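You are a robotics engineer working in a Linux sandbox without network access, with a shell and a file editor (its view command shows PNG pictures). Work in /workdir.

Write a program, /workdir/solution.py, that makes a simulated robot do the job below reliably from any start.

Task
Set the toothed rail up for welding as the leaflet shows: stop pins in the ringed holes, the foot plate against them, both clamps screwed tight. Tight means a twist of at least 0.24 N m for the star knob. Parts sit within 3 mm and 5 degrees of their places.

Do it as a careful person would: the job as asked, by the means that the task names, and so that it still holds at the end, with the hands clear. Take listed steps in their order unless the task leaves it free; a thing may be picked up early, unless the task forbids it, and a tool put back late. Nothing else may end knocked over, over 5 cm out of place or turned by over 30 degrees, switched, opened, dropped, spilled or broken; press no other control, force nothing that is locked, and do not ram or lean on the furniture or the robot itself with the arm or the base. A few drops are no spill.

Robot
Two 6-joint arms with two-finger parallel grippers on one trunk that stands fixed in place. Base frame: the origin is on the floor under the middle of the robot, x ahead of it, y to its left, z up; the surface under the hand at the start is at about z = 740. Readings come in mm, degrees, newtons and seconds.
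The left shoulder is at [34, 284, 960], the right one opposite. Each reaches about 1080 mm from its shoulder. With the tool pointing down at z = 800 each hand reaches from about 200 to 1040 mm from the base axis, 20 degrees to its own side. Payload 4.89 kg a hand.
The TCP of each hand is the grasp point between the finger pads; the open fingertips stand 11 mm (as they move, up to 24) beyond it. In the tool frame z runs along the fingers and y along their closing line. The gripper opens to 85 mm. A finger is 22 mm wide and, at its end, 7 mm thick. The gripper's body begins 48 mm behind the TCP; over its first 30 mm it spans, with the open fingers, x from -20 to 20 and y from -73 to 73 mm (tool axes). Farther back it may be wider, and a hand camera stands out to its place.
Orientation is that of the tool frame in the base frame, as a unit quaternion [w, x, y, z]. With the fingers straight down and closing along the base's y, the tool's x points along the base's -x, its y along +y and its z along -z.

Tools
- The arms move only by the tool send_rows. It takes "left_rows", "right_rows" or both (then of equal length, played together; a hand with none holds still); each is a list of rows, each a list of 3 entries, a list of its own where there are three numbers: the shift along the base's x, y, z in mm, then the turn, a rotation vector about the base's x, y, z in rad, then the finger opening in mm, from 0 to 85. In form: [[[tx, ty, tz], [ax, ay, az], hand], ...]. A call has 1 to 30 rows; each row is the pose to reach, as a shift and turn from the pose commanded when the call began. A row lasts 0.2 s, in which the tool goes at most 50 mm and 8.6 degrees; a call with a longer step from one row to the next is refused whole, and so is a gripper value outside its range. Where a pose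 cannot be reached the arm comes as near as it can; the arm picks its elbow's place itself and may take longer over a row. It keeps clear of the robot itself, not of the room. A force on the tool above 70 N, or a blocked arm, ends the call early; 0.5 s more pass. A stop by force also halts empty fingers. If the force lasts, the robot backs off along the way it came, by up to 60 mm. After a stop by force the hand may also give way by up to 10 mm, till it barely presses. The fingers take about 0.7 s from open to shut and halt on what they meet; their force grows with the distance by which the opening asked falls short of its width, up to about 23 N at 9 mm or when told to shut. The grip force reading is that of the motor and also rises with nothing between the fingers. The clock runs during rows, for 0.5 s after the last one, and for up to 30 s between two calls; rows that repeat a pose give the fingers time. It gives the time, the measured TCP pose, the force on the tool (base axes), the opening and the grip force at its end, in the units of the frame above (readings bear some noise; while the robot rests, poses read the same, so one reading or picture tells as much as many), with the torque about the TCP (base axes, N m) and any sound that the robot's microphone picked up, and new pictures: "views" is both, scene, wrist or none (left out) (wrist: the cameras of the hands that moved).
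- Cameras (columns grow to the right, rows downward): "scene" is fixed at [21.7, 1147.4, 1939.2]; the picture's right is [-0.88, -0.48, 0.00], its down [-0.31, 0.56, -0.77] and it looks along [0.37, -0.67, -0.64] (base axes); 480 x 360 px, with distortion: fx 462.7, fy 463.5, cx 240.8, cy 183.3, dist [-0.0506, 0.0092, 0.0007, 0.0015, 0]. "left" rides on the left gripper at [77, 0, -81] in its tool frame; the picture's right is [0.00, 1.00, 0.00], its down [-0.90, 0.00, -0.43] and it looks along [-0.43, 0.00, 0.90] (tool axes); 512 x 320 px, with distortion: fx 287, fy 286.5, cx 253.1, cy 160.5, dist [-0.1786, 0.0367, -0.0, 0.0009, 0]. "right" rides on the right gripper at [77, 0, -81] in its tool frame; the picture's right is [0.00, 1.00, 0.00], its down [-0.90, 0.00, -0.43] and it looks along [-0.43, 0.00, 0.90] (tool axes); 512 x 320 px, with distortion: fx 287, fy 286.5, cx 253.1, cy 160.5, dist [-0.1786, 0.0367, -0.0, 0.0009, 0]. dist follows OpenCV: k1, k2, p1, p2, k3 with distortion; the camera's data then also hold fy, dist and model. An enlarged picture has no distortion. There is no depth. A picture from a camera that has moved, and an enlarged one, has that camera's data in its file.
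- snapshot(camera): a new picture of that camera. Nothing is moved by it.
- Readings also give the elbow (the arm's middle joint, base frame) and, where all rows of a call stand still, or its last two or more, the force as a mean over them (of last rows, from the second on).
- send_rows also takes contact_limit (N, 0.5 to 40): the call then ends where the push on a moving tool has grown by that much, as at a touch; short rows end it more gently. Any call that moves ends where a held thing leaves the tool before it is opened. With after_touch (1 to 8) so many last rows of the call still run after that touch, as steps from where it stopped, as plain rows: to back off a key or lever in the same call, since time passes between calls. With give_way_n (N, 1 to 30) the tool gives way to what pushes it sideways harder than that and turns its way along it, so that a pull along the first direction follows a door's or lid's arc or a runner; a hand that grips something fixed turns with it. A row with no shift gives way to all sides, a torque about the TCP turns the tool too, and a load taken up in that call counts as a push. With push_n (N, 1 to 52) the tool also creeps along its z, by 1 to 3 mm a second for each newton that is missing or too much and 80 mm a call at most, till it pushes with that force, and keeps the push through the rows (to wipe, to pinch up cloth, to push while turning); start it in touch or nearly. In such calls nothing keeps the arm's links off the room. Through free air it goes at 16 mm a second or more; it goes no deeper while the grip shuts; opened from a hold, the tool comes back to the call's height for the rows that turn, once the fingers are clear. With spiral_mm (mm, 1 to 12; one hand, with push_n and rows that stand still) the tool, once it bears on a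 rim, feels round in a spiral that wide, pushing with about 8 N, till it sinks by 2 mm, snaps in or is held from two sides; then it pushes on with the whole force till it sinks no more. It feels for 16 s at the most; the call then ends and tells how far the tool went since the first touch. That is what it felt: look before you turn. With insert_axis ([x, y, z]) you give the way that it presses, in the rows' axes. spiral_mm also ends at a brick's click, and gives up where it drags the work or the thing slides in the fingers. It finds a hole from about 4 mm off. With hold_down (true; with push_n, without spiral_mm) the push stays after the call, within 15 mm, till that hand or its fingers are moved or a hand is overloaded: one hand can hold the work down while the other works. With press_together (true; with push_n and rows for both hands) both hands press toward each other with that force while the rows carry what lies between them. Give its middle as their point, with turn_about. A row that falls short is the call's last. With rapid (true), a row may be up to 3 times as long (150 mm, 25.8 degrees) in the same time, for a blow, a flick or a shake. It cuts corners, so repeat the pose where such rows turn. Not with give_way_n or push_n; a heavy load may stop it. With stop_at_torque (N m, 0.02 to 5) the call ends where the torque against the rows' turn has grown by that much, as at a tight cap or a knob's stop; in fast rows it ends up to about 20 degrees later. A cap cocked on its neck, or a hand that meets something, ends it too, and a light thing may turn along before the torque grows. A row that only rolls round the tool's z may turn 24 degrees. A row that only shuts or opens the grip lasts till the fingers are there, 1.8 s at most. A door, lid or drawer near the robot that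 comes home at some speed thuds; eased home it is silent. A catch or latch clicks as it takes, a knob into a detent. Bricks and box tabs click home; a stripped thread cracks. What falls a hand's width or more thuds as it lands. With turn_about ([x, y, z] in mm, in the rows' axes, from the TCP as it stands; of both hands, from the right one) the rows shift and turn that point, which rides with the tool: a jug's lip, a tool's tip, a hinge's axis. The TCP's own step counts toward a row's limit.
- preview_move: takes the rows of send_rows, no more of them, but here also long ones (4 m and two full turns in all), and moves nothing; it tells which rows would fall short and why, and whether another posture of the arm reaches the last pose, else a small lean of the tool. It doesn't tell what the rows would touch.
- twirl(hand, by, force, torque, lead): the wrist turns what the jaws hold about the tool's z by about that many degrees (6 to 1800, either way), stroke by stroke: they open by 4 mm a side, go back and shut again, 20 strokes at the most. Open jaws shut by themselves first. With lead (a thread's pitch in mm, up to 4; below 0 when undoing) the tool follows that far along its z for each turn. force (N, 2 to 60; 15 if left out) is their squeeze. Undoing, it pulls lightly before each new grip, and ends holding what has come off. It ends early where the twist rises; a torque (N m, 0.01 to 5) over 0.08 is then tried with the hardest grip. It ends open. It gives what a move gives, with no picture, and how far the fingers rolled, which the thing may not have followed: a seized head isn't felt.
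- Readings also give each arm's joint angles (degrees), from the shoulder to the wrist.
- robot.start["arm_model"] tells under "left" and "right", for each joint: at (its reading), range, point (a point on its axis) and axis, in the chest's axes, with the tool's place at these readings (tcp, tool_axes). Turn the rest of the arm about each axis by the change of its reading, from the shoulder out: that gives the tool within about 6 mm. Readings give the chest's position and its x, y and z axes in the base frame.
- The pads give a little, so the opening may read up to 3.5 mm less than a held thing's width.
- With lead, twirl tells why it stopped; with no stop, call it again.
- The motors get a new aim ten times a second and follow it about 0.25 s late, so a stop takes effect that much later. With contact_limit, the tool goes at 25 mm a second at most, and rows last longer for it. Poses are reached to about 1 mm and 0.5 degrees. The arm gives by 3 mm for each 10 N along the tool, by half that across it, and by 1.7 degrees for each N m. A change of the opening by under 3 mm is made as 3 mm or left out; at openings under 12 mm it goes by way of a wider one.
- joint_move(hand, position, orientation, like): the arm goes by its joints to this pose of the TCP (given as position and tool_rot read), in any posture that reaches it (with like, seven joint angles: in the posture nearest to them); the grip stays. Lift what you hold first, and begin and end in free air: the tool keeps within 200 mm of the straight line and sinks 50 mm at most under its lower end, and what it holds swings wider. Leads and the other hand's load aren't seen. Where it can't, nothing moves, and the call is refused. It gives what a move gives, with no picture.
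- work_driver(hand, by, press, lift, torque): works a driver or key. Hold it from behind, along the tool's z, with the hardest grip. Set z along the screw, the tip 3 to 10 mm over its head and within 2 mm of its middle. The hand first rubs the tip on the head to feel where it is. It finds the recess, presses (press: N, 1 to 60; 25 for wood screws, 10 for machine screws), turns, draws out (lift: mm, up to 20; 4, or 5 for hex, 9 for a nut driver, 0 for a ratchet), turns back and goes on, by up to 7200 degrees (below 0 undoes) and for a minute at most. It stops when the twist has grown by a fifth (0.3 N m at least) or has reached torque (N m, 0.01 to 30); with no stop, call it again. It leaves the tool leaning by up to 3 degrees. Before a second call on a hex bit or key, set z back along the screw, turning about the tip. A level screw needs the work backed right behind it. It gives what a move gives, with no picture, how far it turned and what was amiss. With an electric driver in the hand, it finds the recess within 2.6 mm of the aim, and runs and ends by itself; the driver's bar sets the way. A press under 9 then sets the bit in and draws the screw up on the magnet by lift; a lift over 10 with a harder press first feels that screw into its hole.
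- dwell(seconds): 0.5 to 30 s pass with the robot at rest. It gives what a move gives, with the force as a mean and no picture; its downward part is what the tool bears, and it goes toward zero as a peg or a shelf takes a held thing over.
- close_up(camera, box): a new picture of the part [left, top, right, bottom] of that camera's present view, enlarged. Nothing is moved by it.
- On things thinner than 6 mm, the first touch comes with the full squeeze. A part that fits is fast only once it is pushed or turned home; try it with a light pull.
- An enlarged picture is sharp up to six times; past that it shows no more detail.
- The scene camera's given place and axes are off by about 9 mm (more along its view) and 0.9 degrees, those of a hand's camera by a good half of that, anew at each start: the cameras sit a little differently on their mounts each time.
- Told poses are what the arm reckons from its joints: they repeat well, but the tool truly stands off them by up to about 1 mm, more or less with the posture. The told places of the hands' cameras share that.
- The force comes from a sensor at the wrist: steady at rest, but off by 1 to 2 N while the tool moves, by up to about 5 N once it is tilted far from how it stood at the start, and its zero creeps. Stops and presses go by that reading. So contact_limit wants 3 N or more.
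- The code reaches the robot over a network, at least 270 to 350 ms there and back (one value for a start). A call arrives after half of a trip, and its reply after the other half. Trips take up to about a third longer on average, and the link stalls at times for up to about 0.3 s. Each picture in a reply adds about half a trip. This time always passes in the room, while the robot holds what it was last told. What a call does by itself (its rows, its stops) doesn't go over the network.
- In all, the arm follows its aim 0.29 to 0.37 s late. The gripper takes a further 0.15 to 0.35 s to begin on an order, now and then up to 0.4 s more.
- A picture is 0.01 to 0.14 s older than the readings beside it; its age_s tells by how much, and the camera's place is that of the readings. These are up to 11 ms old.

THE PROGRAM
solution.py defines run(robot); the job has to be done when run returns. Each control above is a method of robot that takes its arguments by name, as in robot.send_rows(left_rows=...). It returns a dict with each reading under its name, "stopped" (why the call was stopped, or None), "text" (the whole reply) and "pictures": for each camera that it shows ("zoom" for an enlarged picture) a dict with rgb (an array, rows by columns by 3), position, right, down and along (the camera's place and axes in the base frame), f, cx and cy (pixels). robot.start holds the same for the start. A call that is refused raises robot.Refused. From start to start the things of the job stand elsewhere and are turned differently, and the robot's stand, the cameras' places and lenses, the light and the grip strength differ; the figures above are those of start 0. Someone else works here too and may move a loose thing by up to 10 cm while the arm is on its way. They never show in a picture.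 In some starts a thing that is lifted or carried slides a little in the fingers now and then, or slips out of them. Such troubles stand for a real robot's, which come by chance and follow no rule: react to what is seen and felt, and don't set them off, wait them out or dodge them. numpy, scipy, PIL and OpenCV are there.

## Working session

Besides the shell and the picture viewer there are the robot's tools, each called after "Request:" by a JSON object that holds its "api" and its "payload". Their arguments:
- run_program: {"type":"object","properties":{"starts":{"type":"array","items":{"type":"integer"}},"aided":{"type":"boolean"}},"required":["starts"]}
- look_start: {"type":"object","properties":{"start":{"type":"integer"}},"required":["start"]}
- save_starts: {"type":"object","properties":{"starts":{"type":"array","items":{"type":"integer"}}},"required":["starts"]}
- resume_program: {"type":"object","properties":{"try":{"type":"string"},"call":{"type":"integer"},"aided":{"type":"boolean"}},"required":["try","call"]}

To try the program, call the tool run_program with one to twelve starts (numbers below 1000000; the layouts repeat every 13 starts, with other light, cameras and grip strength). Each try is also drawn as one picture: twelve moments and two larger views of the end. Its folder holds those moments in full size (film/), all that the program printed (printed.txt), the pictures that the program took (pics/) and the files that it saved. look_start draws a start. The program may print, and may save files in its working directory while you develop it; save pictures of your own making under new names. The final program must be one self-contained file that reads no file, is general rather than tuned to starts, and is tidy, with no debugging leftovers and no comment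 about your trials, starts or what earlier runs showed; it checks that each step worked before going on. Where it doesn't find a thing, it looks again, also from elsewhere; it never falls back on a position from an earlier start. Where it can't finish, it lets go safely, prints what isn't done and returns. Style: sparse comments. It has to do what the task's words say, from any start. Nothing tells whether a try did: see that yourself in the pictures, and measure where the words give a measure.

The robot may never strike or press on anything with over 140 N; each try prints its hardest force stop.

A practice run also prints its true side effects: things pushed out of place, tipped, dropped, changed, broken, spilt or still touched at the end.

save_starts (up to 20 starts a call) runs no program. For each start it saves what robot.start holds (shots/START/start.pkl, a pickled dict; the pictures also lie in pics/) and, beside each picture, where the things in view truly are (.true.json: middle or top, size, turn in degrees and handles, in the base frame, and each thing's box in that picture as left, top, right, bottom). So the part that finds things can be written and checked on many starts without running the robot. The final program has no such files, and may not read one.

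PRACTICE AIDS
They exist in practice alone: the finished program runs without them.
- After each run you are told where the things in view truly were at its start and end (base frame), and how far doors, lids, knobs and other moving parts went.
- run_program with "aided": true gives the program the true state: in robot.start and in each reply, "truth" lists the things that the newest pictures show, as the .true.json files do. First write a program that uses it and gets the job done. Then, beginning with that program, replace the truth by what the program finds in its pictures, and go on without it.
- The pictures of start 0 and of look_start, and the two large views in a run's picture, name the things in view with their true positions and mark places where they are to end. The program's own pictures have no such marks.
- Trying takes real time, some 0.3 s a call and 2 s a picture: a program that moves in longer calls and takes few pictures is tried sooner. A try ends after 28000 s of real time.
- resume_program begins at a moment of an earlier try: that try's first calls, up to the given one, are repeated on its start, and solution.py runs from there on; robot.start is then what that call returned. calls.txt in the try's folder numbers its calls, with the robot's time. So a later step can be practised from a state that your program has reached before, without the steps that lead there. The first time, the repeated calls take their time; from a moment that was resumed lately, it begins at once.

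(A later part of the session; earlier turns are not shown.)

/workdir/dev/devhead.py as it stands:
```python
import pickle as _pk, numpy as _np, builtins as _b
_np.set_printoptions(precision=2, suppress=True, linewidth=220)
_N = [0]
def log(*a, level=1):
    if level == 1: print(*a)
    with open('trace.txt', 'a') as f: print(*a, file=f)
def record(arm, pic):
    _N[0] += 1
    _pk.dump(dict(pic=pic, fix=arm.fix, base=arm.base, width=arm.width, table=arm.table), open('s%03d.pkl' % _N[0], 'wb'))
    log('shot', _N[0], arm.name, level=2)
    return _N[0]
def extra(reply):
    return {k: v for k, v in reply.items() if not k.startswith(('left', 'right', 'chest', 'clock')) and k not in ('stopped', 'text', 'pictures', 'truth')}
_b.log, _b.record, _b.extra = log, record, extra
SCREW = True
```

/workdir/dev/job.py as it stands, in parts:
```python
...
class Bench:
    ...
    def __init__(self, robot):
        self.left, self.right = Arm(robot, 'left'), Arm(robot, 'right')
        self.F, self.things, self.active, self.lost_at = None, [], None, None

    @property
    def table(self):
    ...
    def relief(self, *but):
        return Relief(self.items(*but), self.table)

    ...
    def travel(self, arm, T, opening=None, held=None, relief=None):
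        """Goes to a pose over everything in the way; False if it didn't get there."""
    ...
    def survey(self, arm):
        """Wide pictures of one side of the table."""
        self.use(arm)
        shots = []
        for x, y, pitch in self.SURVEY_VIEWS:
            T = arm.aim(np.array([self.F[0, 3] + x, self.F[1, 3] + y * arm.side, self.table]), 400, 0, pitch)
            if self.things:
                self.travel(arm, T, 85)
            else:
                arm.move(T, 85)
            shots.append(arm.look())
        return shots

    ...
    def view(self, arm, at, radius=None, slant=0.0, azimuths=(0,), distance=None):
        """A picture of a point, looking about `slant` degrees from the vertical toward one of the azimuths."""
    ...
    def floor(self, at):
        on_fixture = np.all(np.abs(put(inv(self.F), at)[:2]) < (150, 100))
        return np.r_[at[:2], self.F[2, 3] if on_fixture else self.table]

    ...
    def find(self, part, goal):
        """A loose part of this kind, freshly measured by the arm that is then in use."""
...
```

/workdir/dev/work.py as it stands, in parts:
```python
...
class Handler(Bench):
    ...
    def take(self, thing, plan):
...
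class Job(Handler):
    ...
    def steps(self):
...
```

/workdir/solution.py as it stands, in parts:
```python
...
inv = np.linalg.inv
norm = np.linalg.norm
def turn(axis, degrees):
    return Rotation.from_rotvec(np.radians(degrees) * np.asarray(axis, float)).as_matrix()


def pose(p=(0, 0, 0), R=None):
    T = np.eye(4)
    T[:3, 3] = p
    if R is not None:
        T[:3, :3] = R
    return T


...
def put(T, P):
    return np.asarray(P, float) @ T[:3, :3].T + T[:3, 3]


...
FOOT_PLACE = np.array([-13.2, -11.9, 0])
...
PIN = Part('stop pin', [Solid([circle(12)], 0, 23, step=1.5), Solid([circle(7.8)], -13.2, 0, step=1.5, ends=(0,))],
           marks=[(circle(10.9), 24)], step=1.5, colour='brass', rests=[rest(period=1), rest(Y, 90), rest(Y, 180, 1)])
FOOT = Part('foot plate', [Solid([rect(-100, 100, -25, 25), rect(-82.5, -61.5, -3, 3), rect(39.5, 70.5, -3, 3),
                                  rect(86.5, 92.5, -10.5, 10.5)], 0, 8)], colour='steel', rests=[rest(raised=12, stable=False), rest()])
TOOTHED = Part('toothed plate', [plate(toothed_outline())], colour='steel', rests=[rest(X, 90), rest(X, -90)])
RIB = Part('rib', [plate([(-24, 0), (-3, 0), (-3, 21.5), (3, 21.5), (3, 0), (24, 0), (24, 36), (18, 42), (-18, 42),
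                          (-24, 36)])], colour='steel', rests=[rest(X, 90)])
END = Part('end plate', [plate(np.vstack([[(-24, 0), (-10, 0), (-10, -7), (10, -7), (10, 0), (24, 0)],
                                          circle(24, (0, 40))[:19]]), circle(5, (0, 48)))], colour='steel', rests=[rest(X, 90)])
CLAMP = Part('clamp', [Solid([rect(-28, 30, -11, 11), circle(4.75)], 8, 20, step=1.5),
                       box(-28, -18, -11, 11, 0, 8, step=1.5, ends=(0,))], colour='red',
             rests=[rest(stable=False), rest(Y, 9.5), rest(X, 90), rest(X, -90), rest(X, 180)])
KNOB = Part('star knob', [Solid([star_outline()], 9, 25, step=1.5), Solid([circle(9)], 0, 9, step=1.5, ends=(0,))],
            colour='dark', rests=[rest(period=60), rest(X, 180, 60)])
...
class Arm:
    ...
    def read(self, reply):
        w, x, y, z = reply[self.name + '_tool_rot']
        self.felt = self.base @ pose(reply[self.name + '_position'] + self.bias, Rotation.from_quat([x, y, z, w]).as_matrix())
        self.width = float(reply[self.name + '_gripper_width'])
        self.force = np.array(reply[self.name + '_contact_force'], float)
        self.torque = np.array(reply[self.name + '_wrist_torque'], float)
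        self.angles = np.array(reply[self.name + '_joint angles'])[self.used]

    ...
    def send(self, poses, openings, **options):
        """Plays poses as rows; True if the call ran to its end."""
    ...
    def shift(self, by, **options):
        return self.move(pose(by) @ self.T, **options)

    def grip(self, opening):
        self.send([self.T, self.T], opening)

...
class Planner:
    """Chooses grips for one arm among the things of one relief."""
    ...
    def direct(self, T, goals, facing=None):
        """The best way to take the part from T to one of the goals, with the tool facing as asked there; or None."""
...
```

```bash
cd /workdir/dev; cat viz.py show.py tr.sh build.py; ls /workdir/runs | tail -20; grep -h "holder\|^   \[" /workdir/runs/017_start*/trace.txt | cut -c1-150 | head -120
```

```text
from geo import *
import pickle
np.set_printoptions(precision=2,suppress=True,linewidth=200)
def overlay(shot, items, others=(), sc=2, crop=None):
    im=cv2.resize(np.clip(255*(shot.rgb[:,:,::-1]/255)**0.75,0,255).astype(np.uint8),None,fx=sc,fy=sc,interpolation=cv2.INTER_CUBIC)
    allu=[]
    for k,(part,T) in enumerate(items):
        P,t=part.visible(T,shot,list(others)+[it for j,it in enumerate(items) if j!=k])
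        U=(shot.project(put(T,P))+.5)*sc-.5; allu.append(U)
        for u in U: cv2.circle(im,tuple(np.round(u*16).astype(int)),12,[(0,255,0),(255,255,0),(255,0,255),(0,128,255)][k%4],-1,cv2.LINE_AA,4)
    if crop and len(allu[0]):
        c=(allu[0].min(0)+allu[0].max(0))/2
        im=cv2.getRectSubPix(im,crop,tuple(map(float,np.round(c))))
    return im
def tile(ims,cols,f='/tmp/a.png',sc=1):
    H=max(i.shape[0] for i in ims);W=max(i.shape[1] for i in ims)
    ims=[cv2.copyMakeBorder(i,0,H-i.shape[0],0,W-i.shape[1],0) for i in ims]
    while len(ims)%cols: ims.append(np.zeros_like(ims[0]))
    m=np.vstack([np.hstack(ims[i:i+cols]) for i in range(0,len(ims),cols)])
    cv2.imwrite(f,m if sc==1 else cv2.resize(m,None,fx=sc,fy=sc,interpolation=cv2.INTER_AREA))
def rectify(shot,T,x0,x1,y0,y1,ppm,grid=10):
    xs=np.arange(x0,x1,1/ppm); ys=np.arange(y1,y0,-1/ppm)
    G=np.stack(np.meshgrid(xs,ys),-1); P=np.concatenate([G,np.zeros(G.shape[:2]+(1,))],-1)
    im=np.clip(255*(np.clip(shot.sample(shot.project(put(T,P)))[:,:,::-1],0,255)/255)**.7,0,255).astype(np.uint8).copy()
    if grid:
        for x in np.arange(np.ceil(x0/grid)*grid,x1,grid):
            cv2.putText(im,'%d'%x,(int((x-x0)*ppm)-8,10),0,.35,(255,255,255))
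            for y in np.arange(np.ceil(y0/grid)*grid,y1,grid):
                cv2.drawMarker(im,(int(round((x-x0)*ppm)),int(round((y1-y)*ppm))),(255,255,0),0,5)
        for y in np.arange(np.ceil(y0/grid)*grid,y1,grid): cv2.putText(im,'%d'%y,(0,int((y1-y)*ppm)+4),0,.35,(255,255,255))
    return im
import glob,builtins
builtins.log=lambda *a,level=1: print(*a) if level==1 else None
def rundir(n): return glob.glob(f'/workdir/runs/{n:03d}_*')[0]
def load(n,k):
    d=pickle.load(open(f'{rundir(n)}/s{k:03d}.pkl','rb')); s=Shot(d['pic'],d['fix'],d['base'],d['width']); s.id=k; return s
def dataset(st):
    d=glob.glob(f'/workdir/runs/*_start{st}')[0] if isinstance(st,int) else st
    return d,pickle.load(open(d+'/info.pkl','rb'))
def shot_of(d,k):
    p=pickle.load(open(f'{d}/s{k:03d}.pkl','rb')); s=Shot(p['pic'],p['fix'],p['base'],p['width'],p.get('table')); s.id=k; return s
def bgr(s): return np.clip(s.rgb[:,:,::-1],0,255).astype(np.uint8).copy()
def rundir(n,st='*'): return sorted(glob.glob(f'/workdir/runs/{n:03d}_start{st}'))[0]
def load(n,k,st='*'): return shot_of(rundir(n,st),k)
import sys
from viz import *
n,st=int(sys.argv[1]),int(sys.argv[2]); ks=list(map(int,sys.argv[3:]))
ims=[]
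for k in ks:
    s=load(n,k,st); im=np.clip(255*(bgr(s)/255)**0.7,0,255).astype(np.uint8).copy(); cv2.putText(im,str(k),(5,20),0,.7,(0,255,255),2); ims.append(im)
    print(k,s.rgb.shape,s.tool[:3,3])
tile([cv2.resize(i,(512,320)) for i in ims],2 if len(ims)<5 else 3)
# usage: tr.sh run start pattern before after
grep -m1 -B $4 -A $5 "$3" /workdir/runs/$(printf %03d $1)_start$2/trace.txt | grep -v "^shot" | sed -e 's/stopped in row \([0-9]*\) ([a-z]* hand): \(.\{22\}\).*/STOP\1 \2/' -e "s/{'contact_limit': \([0-9]*\)}/c\1/" -e 's/  */ /g' -e 's/^send //' -e 's/ {}//g' | cut -c1-170
import sys,re
final='--final' in sys.argv
mods=[a for a in sys.argv[1:] if not a.startswith('--')]
out=[] if final else [open('/workdir/dev/devhead.py').read()]
for m in mods:
    L=open(f'/workdir/dev/{m}.py').read().split('\n')
    L=[l for l in L if not re.match(r'from \w+ import \*',l)]
    if final: L=[l for l in L if not l.endswith('# dev')]
    out.append('\n'.join(L).strip('\n')+'\n')
open('/workdir/solution.py','w').write('\n\n'.join(out))
014_start28
014_start29
014_start30
014_start31
015_start8
016_start26
016_start31
016_start32
017_start33
017_start34
017_start35
017_start36
017_start37
017_start38
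017_start39
017_start40
017_start41
017_start42
017_start43
017_start44
seen plate holder [653.45 180.24 750.88]
holder [648.33 176.37 739.82  -0.11  -0.02  86.14] q 0.56 [49, 50]
holder toothed plate [0.75 0.75 0.62 0.53 0.52 0.47 0.46 0.27]
   [ -4.94 -31.75  12.91   0.07  -0.59 179.96]
holder end plate [0.76 0.75 0.24 0.22 0.18 0.14]
   [-82.05  32.02  13.01   0.08   0.03  -0.04]
holder rib [0.69 0.69 0.57 0.29 0.29 0.28 0.24]
   [ 0.01 31.95  6.1   0.11 -0.03  0.02]
   [82.05 32.03  6.18  0.06  0.01  0.01]
seen plate holder [780.12 336.86 750.77]
holder [785.27 338.56 739.48  -0.06  -0.06  98.5 ] q 0.67 [50, 51]
holder toothed plate [0.79 0.79 0.64 0.54 0.53 0.49 0.46 0.35]
   [ -4.93 -32.07  12.71   0.04  -0.06 179.88]
holder end plate [0.82 0.82 0.51 0.51 0.39 0.38 0.31]
   [-81.69  32.13  12.94   0.1    0.06   0.01]
holder rib [0.76 0.75 0.65 0.43 0.37 0.36 0.35]
   [ 0.16 31.95  6.03  0.08  0.05  0.  ]
   [82.04 32.14  6.17  0.31  0.02  0.01]
seen plate holder [721.68 257.39 750.75]
holder [723.08 256.65 739.35  -0.06  -0.09 109.78] q 0.59 [56, 57]
holder toothed plate [0.66 0.66 0.56 0.45 0.44 0.41 0.38 0.32]
   [ -5.23 -32.1   12.87   0.13  -0.46 179.99]
holder end plate [0.74 0.73 0.49 0.48 0.35 0.32]
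   [-82.29  32.03  12.86   0.04   0.06  -0.06]
holder rib [0.7  0.7  0.54 0.34 0.32 0.32 0.3 ]
   [-0.52 32.07  6.21  0.28  0.03  0.04]
   [81.89 32.01  6.21  0.11  0.01  0.  ]
seen plate holder [688.38 188.48 751.02]
holder [694.68 188.05 739.62   0.02  -0.05  80.04] q 0.54 [58, 59]
holder toothed plate [0.68 0.68 0.56 0.46 0.46 0.41 0.4  0.26]
   [ -4.83 -32.05  12.79   0.1    0.06 179.97]
holder end plate [0.66 0.66 0.38 0.37 0.28 0.26]
   [-81.83  32.23  12.79   0.15  -0.01  -0.08]
holder rib [0.56 0.56 0.44 0.3  0.29 0.26 0.25]
   [ 0.07 31.92  6.09  0.26 -0.03  0.03]
holder [695.06 188.04 739.06   0.07   0.03  79.99] q 0.70 [98, 99]
holder toothed plate []
holder end plate []
holder rib [0.47 0.25 0.24]
   [82.27 31.97  6.16  0.03  0.01  0.01]
holder [694.93 188.03 738.87   0.12   0.06  80.01] q 0.70 [106, 107]
holder toothed plate []
holder end plate []
holder rib [0.21 0.17 0.15 0.12 0.12]
seen plate holder [715.54 295.03 751.54]
holder [714.35 294.68 740.43  -0.02  -0.08  88.7 ] q 0.70 [50, 51]
holder toothed plate [0.81 0.8  0.65 0.56 0.56 0.51 0.48 0.35]
   [  -5.1   -32.03   12.9    -0.      0.14 -179.97]
holder end plate [0.81 0.81 0.46 0.45 0.4  0.29]
   [-82.07  32.1   12.9    0.19  -0.08   0.03]
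holder rib [0.78 0.78 0.72 0.35 0.32 0.31 0.29]
   [-0.23 31.96  6.08  0.11 -0.    0.04]
   [81.72 32.06  6.21  0.08  0.03  0.02]
seen plate holder [757.86 206.66 751.88]
holder [759.69 206.45 740.1   -0.09  -0.14  87.04] q 0.59 [51, 52]
holder toothed plate [0.74 0.74 0.59 0.49 0.49 0.44 0.43 0.27]
   [ -5.07 -32.1   12.71   0.02  -0.35 179.95]
holder end plate [0.72 0.72 0.34 0.27 0.18 0.18]
   [-82.37  32.07  12.9    0.2   -0.08  -0.02]
holder rib [0.64 0.64 0.54 0.29 0.27 0.27 0.27]
   [-0.17 31.91  6.05  0.24 -0.    0.03]
   [82.17 31.93  6.07  0.18  0.03  0.03]
seen plate holder [742.81 234.83 750.16]
holder [745.37 234.17 739.04  -0.08   0.    85.39] q 0.53 [63, 64]
holder toothed plate [0.65 0.65 0.55 0.45 0.45 0.41 0.39 0.26]
   [ -4.76 -32.05  12.82   0.16  -0.15 179.96]
holder end plate [0.69 0.69 0.36 0.29 0.27 0.24]
   [-81.91  32.05  13.08   0.08  -0.06  -0.05]
holder rib [0.55 0.55 0.43 0.27 0.27 0.25 0.23]
   [ 0.2  31.93  6.05  0.21  0.06  0.02]
holder [745.13 234.1  738.84  -0.07   0.12  85.42] q 0.69 [103, 104]
holder toothed plate []
holder end plate []
holder rib [0.44 0.26 0.25]
seen plate holder [644.59 335.34 751.1 ]
holder [650.84 337.5  739.79  -0.06  -0.12 111.62] q 0.60 [61, 62]
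holder toothed plate [0.69 0.69 0.57 0.48 0.48 0.43 0.42 0.35]
   [  -5.15  -32.08   12.82    0.04    0.2  -179.94]
holder end plate [0.73 0.73 0.42 0.42 0.36 0.29]
   [-82.18  31.97  12.7    0.09   0.05   0.02]
holder rib [0.62 0.62 0.56 0.36 0.35 0.34 0.32]
   [-0.43 31.92  6.24  0.24  0.07  0.02]
   [81.58 32.01  6.2   0.28  0.02  0.05]
seen plate holder [707.61 375.22 750.97]
holder [707.71 373.53 739.31  -0.09  -0.1   96.21] q 0.67 [49, 50]
holder toothed plate [0.78 0.78 0.64 0.54 0.53 0.47 0.46 0.36]
   [ -5.68 -32.11  12.65   0.01  -0.04 179.95]
holder end plate [0.83 0.82 0.49 0.49 0.41 0.35]
   [-82.63  32.1   12.88   0.12  -0.06   0.02]
holder rib [0.71 0.71 0.6  0.6  0.44 0.37 0.36]
   [-0.82 31.96  6.14  0.19  0.    0.04]
   [81.08 31.95  6.17  0.21 -0.01  0.01]
seen plate holder [672.62 271.03 751.17]
holder [675.28 271.   739.66  -0.08   0.01  79.04] q 0.57 [54, 55]
holder toothed plate [0.69 0.69 0.57 0.46 0.46 0.43 0.39 0.33]
   [ -5.18 -32.07  12.73   0.1   -0.22 179.9 ]
holder end plate [0.71 0.71 0.37 0.36 0.31 0.27 0.27 0.27]
   [-82.3   32.08  12.82   0.19   0.07  -0.01]
holder rib [0.56 0.55 0.5  0.37 0.32 0.31 0.26]
   [-0.35 31.92  6.02  0.23  0.04  0.02]
   [81.93 32.01  5.97  0.15  0.    0.01]
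seen plate holder [631.31 217.43 750.9 ]
holder [632.23 215.95 739.81  -0.07   0.08  65.6 ] q 0.60 [51, 52]
holder toothed plate [0.68 0.68 0.56 0.47 0.46 0.42 0.4  0.28]
   [ -4.68 -32.01  12.81  -0.03   0.14 179.86]
holder end plate [0.69 0.69 0.43 0.34 0.32 0.3 ]
   [-81.62  32.13  13.09   0.07  -0.07  -0.03]
holder rib [0.64 0.64 0.49 0.33 0.32 0.26 0.23]
   [ 0.42 31.94  6.11  0.19  0.02  0.02]
   [82.49 31.99  6.05  0.06 -0.01 -0.  ]
holder [631.74 215.87 739.88  -0.06  -0.04  65.65] q 0.53 [85, 86]
holder toothed plate [0.67 0.56 0.48 0.42 0.41 0.27 0.2 ]
   [ -3.55 -31.96  13.26  -0.03  -0.68 179.86]
holder end plate [0.69 0.69 0.28 0.26]
   [-81.87  32.09  12.73   0.13   0.02  -0.06]
holder rib [0.75 0.75 0.65 0.33]
   [-0.02 31.93  6.03  0.22  0.03  0.03]
   [81.96 31.98  6.04  0.18 -0.02  0.04]
seen plate holder [808.55 330.81 750.66]
holder [812.88 331.8  739.34  -0.07  -0.11 117.31] q 0.64 [49, 50]
```

```bash
cd /workdir/runs; grep -H "^SLID\|held thing" 01[4-7]_*/trace.txt | cut -c1-170 | grep -v "^.*send" | head -70
```

```text
014_start26/trace.txt:SLID stop pin [-0.45  0.14  0.51 -0.    2.4   0.04] [0.46 0.63 0.65] 23.5 26
014_start26/trace.txt:SLID stop pin [-0.3  -0.   -0.71  0.    7.84  0.02] [0.21 0.59 0.69] 23.5 27
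014_start26/trace.txt:SLID stop pin [-1.41  0.01 -1.48  0.   15.95  0.01] [0.13 0.25 0.77] 23.5 28
014_start26/trace.txt:SLID stop pin [-0.75 -0.04 -0.06 -0.    4.29 -0.01] [0.29 0.59 0.39] 23.5 29
014_start27/trace.txt:SLID stop pin [ 0.8   0.02 -0.87  0.    0.32 -0.  ] [0.71 0.79 0.79] 23.5 28
014_start27/trace.txt:SLID stop pin [ 0.6   0.04 -0.72  0.02 -0.08 -0.  ] [0.65 0.71 0.71] 23.5 34
014_start27/trace.txt:SLID stop pin [-0.52 -0.02  0.38  0.01 -0.66 -0.  ] [0.69 0.78 0.79] 23.5 35
014_start27/trace.txt:SLID stop pin [ 0.78  0.1  -0.94  0.01 -0.03 -0.  ] [0.61 0.71 0.72] 23.5 41
014_start27/trace.txt:SLID stop pin [-0.5   0.    0.34  0.01 -0.73  0.  ] [0.73 0.81 0.8 ] 23.5 42
014_start27/trace.txt:SLID end plate [-0.6  -0.1   0.17  0.02 -0.55 -0.  ] [0.54 0.68 0.53] 48.1 63
014_start27/trace.txt:SLID rib [-0.16  0.02  0.22 -0.02  0.04  0.01] [0.77 0.82 0.82] 48.1 75
014_start27/trace.txt:SLID clamp [-0.99  0.43  0.76  0.01  0.28 -0.06] [0.74 0.89 0.89] 21.9 87
014_start28/trace.txt:SLID stop pin [ 0.64  0.03 -0.64 -0.    0.18  0.  ] [0.77 0.83 0.83] 23.9 28
014_start28/trace.txt:SLID stop pin [ 0.5   0.03 -0.57 -0.01  0.01 -0.  ] [0.75 0.81 0.81] 23.6 35
014_start28/trace.txt:SLID stop pin [-0.6   0.15  0.27  0.02 -0.32  0.  ] [0.65 0.7  0.7 ] 23.6 40
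014_start28/trace.txt:SLID stop pin [ 1.15 -0.04 -1.13 -0.01  0.59 -0.  ] [0.76 0.83 0.85] 23.6 42
014_start28/trace.txt:SLID rib [-0.61  0.3   0.69 -0.01 -0.18 -0.08] [0.8  0.85 0.85] 47.9 69
014_start28/trace.txt:SLID clamp [-0.66 -0.12  0.4   0.01  0.72 -0.17] [0.64 0.81 0.82] 22.0 83
014_start29/trace.txt:SLID stop pin [-0.44  0.06  0.23  0.01 -1.16  0.  ] [0.62 0.7  0.7 ] 23.6 34
014_start29/trace.txt:SLID stop pin [-0.3   0.16  0.04  0.   -1.24  0.  ] [0.54 0.67 0.7 ] 23.6 41
014_start29/trace.txt:SLID stop pin [ 1.    0.05 -0.99  0.01 -0.07 -0.  ] [0.65 0.77 0.76] 23.6 45
014_start29/trace.txt:SLID foot plate [-0.24  0.62  0.88 -0.01 -0.48  0.26] [0.61 0.68 0.65] 50.0 52
014_start29/trace.txt:SLID foot plate [-0.41  0.   -0.59  0.01  0.78 -0.18] [0.77 0.82 0.83] 50.0 53
014_start29/trace.txt:SLID clamp [-0.42  0.04  0.16  0.    0.75  0.05] [0.76 0.86 0.86] 22.0 83
014_start29/trace.txt:SLID clamp [ 0.74 -0.01 -0.38  0.01 -0.86  0.  ] [0.76 0.87 0.86] 22.0 84
014_start29/trace.txt:SLID clamp [-0.75  0.41  0.43  0.01  0.69 -0.09] [0.69 0.9  0.82] 22.0 90
014_start29/trace.txt:SLID clamp [ 0.7  -0.03 -1.11  0.01  0.3  -0.02] [0.77 0.86 0.88] 22.0 91
014_start30/trace.txt:SLID stop pin [-0.26  0.09  0.27  0.01 -0.65  0.  ] [0.61 0.68 0.69] 23.9 26
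014_start30/trace.txt:SLID stop pin [ 0.89  0.05 -0.82  0.01  0.16 -0.  ] [0.59 0.68 0.65] 23.6 27
014_start30/trace.txt:SLID stop pin [-0.51 -0.03  0.39 -0.   -0.68 -0.  ] [0.71 0.77 0.76] 23.6 28
014_start30/trace.txt:SLID stop pin [-0.62  0.38  0.61  0.02 -0.41  0.  ] [0.56 0.63 0.62] 23.9 33
014_start30/trace.txt:SLID stop pin [ 0.99  0.19 -1.07  0.03 -0.02 -0.  ] [0.53 0.66 0.67] 23.9 34
014_start30/trace.txt:SLID stop pin [-0.59  0.12  0.22  0.   -0.51 -0.  ] [0.58 0.64 0.64] 23.9 43
014_start30/trace.txt:SLID stop pin [ 0.85  0.11 -0.93  0.01  0.07 -0.  ] [0.56 0.69 0.69] 23.9 44
014_start30/trace.txt:SLID toothed plate [0.57 0.12 4.14 0.02 0.46 0.12] [0.55 0.68 0.76] 4.8 63
014_start30/trace.txt:SLID clamp [-1.01  0.28  0.91  0.    0.48  0.  ] [0.5  0.78 0.75] 22.0 87
014_start30/trace.txt:SLID clamp [ 0.96  0.02 -0.88  0.01 -0.8  -0.09] [0.58 0.78 0.73] 22.0 88
014_start30/trace.txt:SLID clamp [-1.25  0.34  0.81  0.    0.56 -0.03] [0.6  0.86 0.86] 22.0 94
014_start30/trace.txt:SLID clamp [ 1.    0.01 -0.54  0.   -0.84 -0.03] [0.66 0.8  0.76] 22.0 95
014_start31/trace.txt:SLID stop pin [ 0.65 -0.06 -0.67  0.   -0.08  0.  ] [0.76 0.85 0.85] 23.9 28
014_start31/trace.txt:SLID stop pin [ 1.21  0.03 -1.16  0.01  0.25 -0.01] [0.5  0.62 0.74] 23.6 35
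014_start31/trace.txt:SLID stop pin [ 0.91 -0.06 -0.85 -0.    0.51  0.  ] [0.76 0.88 0.88] 23.9 42
014_start31/trace.txt:SLID toothed plate [-0.93 -0.05 -0.54  0.03 -0.88 -0.08] [0.66 0.72 0.73] 4.7 56
014_start31/trace.txt:SLID toothed plate [-0.27  0.1   1.29  0.06  0.82 -0.17] [0.53 0.61 0.61] 4.7 57
014_start31/trace.txt:SLID end plate [-0.84 -0.03 -0.2  -0.    7.91 -0.01] [0.32 0.41 0.68] 48.0 71
014_start31/trace.txt:SLID clamp [-0.7   0.36  1.04  0.   -0.39  0.09] [0.66 0.8  0.8 ] 22.0 94
014_start31/trace.txt:SLID clamp [-0.12 -0.01 -0.26  0.01  0.93  0.03] [0.86 0.91 0.85] 22.0 95
014_start31/trace.txt:SLID clamp [-0.68 -0.01  1.14  0.01 -0.32  0.  ] [0.73 0.86 0.86] 22.0 101
014_start31/trace.txt:SLID clamp [ 0.47 -0.08 -0.65  0.01  0.19  0.02] [0.84 0.89 0.89] 22.0 102
014_start31/trace.txt:SLID clamp [-0.97  0.26  0.71  0.01  0.13 -0.21] [0.82 0.94 0.83] 22.0 108
016_start26/trace.txt:SLID stop pin [-0.06 -0.13  1.11 -0.01  0.76 -0.04] [0.48 0.76 0.76] 23.5 49
016_start26/trace.txt:SLID stop pin [-0.06 -0.13  0.35  0.01  0.71  0.01] [0.68 0.77 0.77] 23.5 58
016_start26/trace.txt:SLID foot plate [-0.02 -0.09  1.12  0.    0.33 -0.11] [0.78 0.88 0.9 ] 49.9 72
016_start26/trace.txt:SLID clamp [-1.09  0.    0.87  0.    0.36 -0.09] [0.73 0.68 0.89] 22.0 126
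016_start31/trace.txt:SLID toothed plate [ 0.03  0.09  2.76  0.03 -1.63  0.11] [0.46 0.57 0.6 ] 4.7 65
016_start31/trace.txt:SLID toothed plate [ 0.   -0.12  1.25 -0.01 -0.74  0.05] [0.52 0.66 0.67] 4.7 66
016_start31/trace.txt:SLID rib [ 0.03 -0.08  2.93  0.01  1.64 -0.04] [0.22 0.68 0.62] 48.0 83
016_start31/trace.txt:SLID rib [-0.05 -0.02 -0.35  0.   -2.63 -0.02] [0.54 0.75 0.76] 48.0 84
016_start31/trace.txt:SLID rib [-0.03  0.09 -0.13 -0.   -0.89  0.  ] [0.71 0.8  0.8 ] 48.0 96
016_start31/trace.txt:SLID clamp [-0.13  0.36  0.66  0.01 -0.07  0.02] [0.66 0.75 0.83] 22.0 109
016_start32/trace.txt:SLID stop pin [-0.05 -0.31  0.12  0.    2.76 -0.09] [0.47 0.66 0.6 ] 23.4 31
016_start32/trace.txt:STOP stopped in row 21 (right hand): the held thing left the tool; the commanded pose is now the measured one 0.0 [ 780.79 -491.2   812.34]
016_start32/trace.txt:SLID stop pin [ 0.   -0.02 -0.92  0.    2.81 -0.01] [0.25 0.76 0.78] 23.4 41
016_start32/trace.txt:SLID stop pin [ 1.41 -0.15 -1.4  -0.01  0.99  0.  ] [0.73 0.77 0.89] 23.4 50
016_start32/trace.txt:SLID stop pin [ 0.09  0.06  2.19 -0.01 -0.4   0.  ] [0.25 0.77 0.77] 23.4 58
016_start32/trace.txt:STOP stopped in row 6 (left hand): the held thing left the tool; the commanded pose is now the measured one 0.0 [633.93 163.09 840.48]
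017_start33/trace.txt:SLID foot plate [-0.01 -0.01  1.32 -0.   -0.83  0.08] [0.6  0.68 0.68] 50.0 55
017_start33/trace.txt:SLID clamp [-0.97  0.05  0.92  0.01  0.39 -0.06] [0.75 0.76 0.92] 22.0 112
017_start34/trace.txt:SLID clamp [-0.24  0.32  0.23  0.01  0.9  -0.15] [0.73 0.86 0.91] 22.1 114
017_start35/trace.txt:SLID stop pin [-0.07 -0.1   0.64 -0.    0.83 -0.01] [0.54 0.71 0.76] 23.6 51
```

```bash
cd /workdir/dev; python3 - <<'E'
s=open('devhead.py').read()
s=s.replace("table=arm.table), open(","table=arm.table, things=[(t.part.name, t.T, t.G, t.placed, t.measured) for t in _J[0].things] if _J else None, truth=_T[0]), open(")
s=s.replace("_N = [0]","_N, _J, _T = [0], [], [None]")
s=s.replace("def extra(reply):\n","def extra(reply):\n    _T[0] = reply.get('truth', _T[0])\n")
open('devhead.py','w').write(s)
s=open('job.py').read()
s=s.replace("        self.F, self.things, self.active, self.lost_at = None, [], None, None\n","        self.F, self.things, self.active, self.lost_at = None, [], None, None\n        _J.append(self)  # dev\n")
open('job.py','w').write(s)
E
cat > d1.py <<'E'
from work import *  # dev


class Drop(Job):
    rng = None

    def truth_of(self, part, near):
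        r = self.robot.snapshot(camera=self.active.name)
        _T[0] = r.get('truth')
        return _T[0]

    def drop(self, part, goals, depth, facing=None):
        thing = self.find(part, goals[0][:3, 3])
        arm, origin = self.active, thing.T
        plan = Planner(arm, part, self.relief(thing)).direct(origin, goals, facing)
        self.take(thing, plan)
        arm.shift(30 * Z, pace=10)
        play = arm.play
        def cut(poses, opening=None, **o):
            if len(poses) < 6 or norm(poses[-1][:2, 3] - poses[0][:2, 3]) < 30:
                return play(poses, opening, **o)
            k = self.rng.integers(0, len(poses))
            poses = poses[:k + 3]
            arm.send(poses[:30], ([0] * k + [thing.width + 8] * 3)[:len(poses[:30])])
            return False
        arm.play = cut
        self.travel(arm, pose((depth + 8) * Z) @ plan.goal @ thing.G, held=thing)
        arm.play = play
        arm.grip(thing.width + 8)
        at = self.floor(put(arm.T @ inv(thing.G), part.middle))
        height = put(arm.T @ inv(thing.G), part.middle)[2]
        self.things.remove(thing)
        arm.shift(60 * Z)
        ids = []
        for slant, az in ((0, 0), (40, 0), (40, 75), (40, -75), (40, 150), (40, -150)):
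            try:
                shot = self.view(arm, at + 10 * Z, 150, slant, (az,), 280)
            except GiveUp:
                continue
            ids.append(shot.id)
            if slant == 0:
                truth = self.robot.snapshot(camera=arm.name).get('truth')
        print('DROP', part.name, at.round(), round(height), ids)
        self.data.append(dict(part=part.name, at=at, height=height, ids=ids, truth=truth, F=self.F))
        _pk.dump(self.data, open('drops.pkl', 'wb'))
        self.dropped = getattr(self, 'dropped', []) + [at]

    def bring(self, part, goals, depth, then=None, facing=None):
        if part in self.victims and self.rng.random() < self.victims[part]:
            try:
                self.drop(part, goals, depth, facing)
            except Lost as e:
                print('lost', e)
            self.skip = True
            return True
        return super().bring(part, goals, depth, then, facing)

    def close_gap(self):
        return True

    def set_rib(self, x):
        return self.bring(RIB, [self.F @ pose(FOOT_PLACE + (x, 0, 8), turn(Z, a)) for a in (90, -90)], 54)

    def level(self, thing, height):
        return super().level(thing, height) if thing else self.F @ pose(FOOT_PLACE + height * Z)


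def run(robot):
    job = Drop(robot)
    job.robot, job.data = robot, []
    job.rng = np.random.default_rng(int(abs(robot.start['pictures']['left']['rgb'].astype(int).sum())) % 100000)
    job.victims = {PIN: 0.0, FOOT: 0.0, TOOTHED: 0.4, END: 1, RIB: 1, CLAMP: 1, KNOB: 1}
    if job.rng.random() < 0.34:
        job.victims[PIN], job.victims[FOOT] = 0.7, 0.7
    for name, step, *arguments in job.steps():
        try:
            step(*arguments)
        except (GiveUp, Lost) as e:
            print('giveup', name, e)
E
python3 build.py geo parts arm calib fitting sight plan job work d1; sed -i 's/^SCREW = True/SCREW = False/' /workdir/solution.py; python3 -m pyflakes /workdir/solution.py; python3 - <<'E'
import pickle,glob,json
f=glob.glob('/workdir/shots/*/pics/*.true.json')[0]
print(open(f).read()[:1500])
E
```

```text
{"time_s": 0.0, "things": [{"name": "stop pin", "centre": [672.0, -362.0, 759.0], "size": [24.0, 24.0, 38.0], "yaw": 145.0, "tilt": 0, "foot_top_z": [740.0, 778.0], "box": [306, 226, 313, 236]}, {"name": "stop pin", "centre": [851.0, -374.0, 759.0], "size": [24.0, 24.0, 38.0], "yaw": -15.0, "tilt": 0, "foot_top_z": [740.0, 778.0]}, {"name": "stop pin", "centre": [710.0, -573.0, 759.0], "size": [24.0, 24.0, 38.0], "yaw": 59.0, "tilt": 0, "foot_top_z": [740.0, 778.0], "box": [358, 251, 366, 261]}, {"name": "slotted foot plate", "centre": [486.0, 188.0, 756.0], "size": [200.0, 50.0, 8.0], "yaw": -77.0, "tilt": 0, "foot_top_z": [752.0, 760.0], "box": [194, 188, 201, 196]}, {"name": "toothed plate", "centre": [707.0, 265.0, 776.0], "size": [187.0, 5.0, 61.0], "yaw": -101.0, "tilt": 0, "foot_top_z": [746.0, 807.0], "box": [191, 134, 216, 164]}, {"name": "notched rib", "centre": [660.0, 356.0, 767.0], "size": [48.0, 5.0, 42.0], "yaw": -101.0, "tilt": 0, "foot_top_z":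 [746.0, 788.0], "box": [178, 140, 185, 151]}, {"name": "notched rib", "centre": [644.0, 276.0, 767.0], "size": [48.0, 5.0, 42.0], "yaw": -101.0, "tilt": 0, "foot_top_z": [746.0, 788.0], "box": [188, 150, 195, 161]}, {"name": "round-topped end plate", "centre": [629.0, 195.0, 781.0], "size": [48.0, 5.0, 71.0], "yaw": -101.0, "tilt": 0, "foot_top_z": [746.0, 817.0], "box": [197, 157, 205, 172]}, {"name": "strap clamp", "centre": [572.0, -282.0, 750.0], "size": [22.0, 58.0, 20.0], "yaw": -106.0, "tilt": 0, "foot_top_z": [7
python3.13: No module named pyflakes
```

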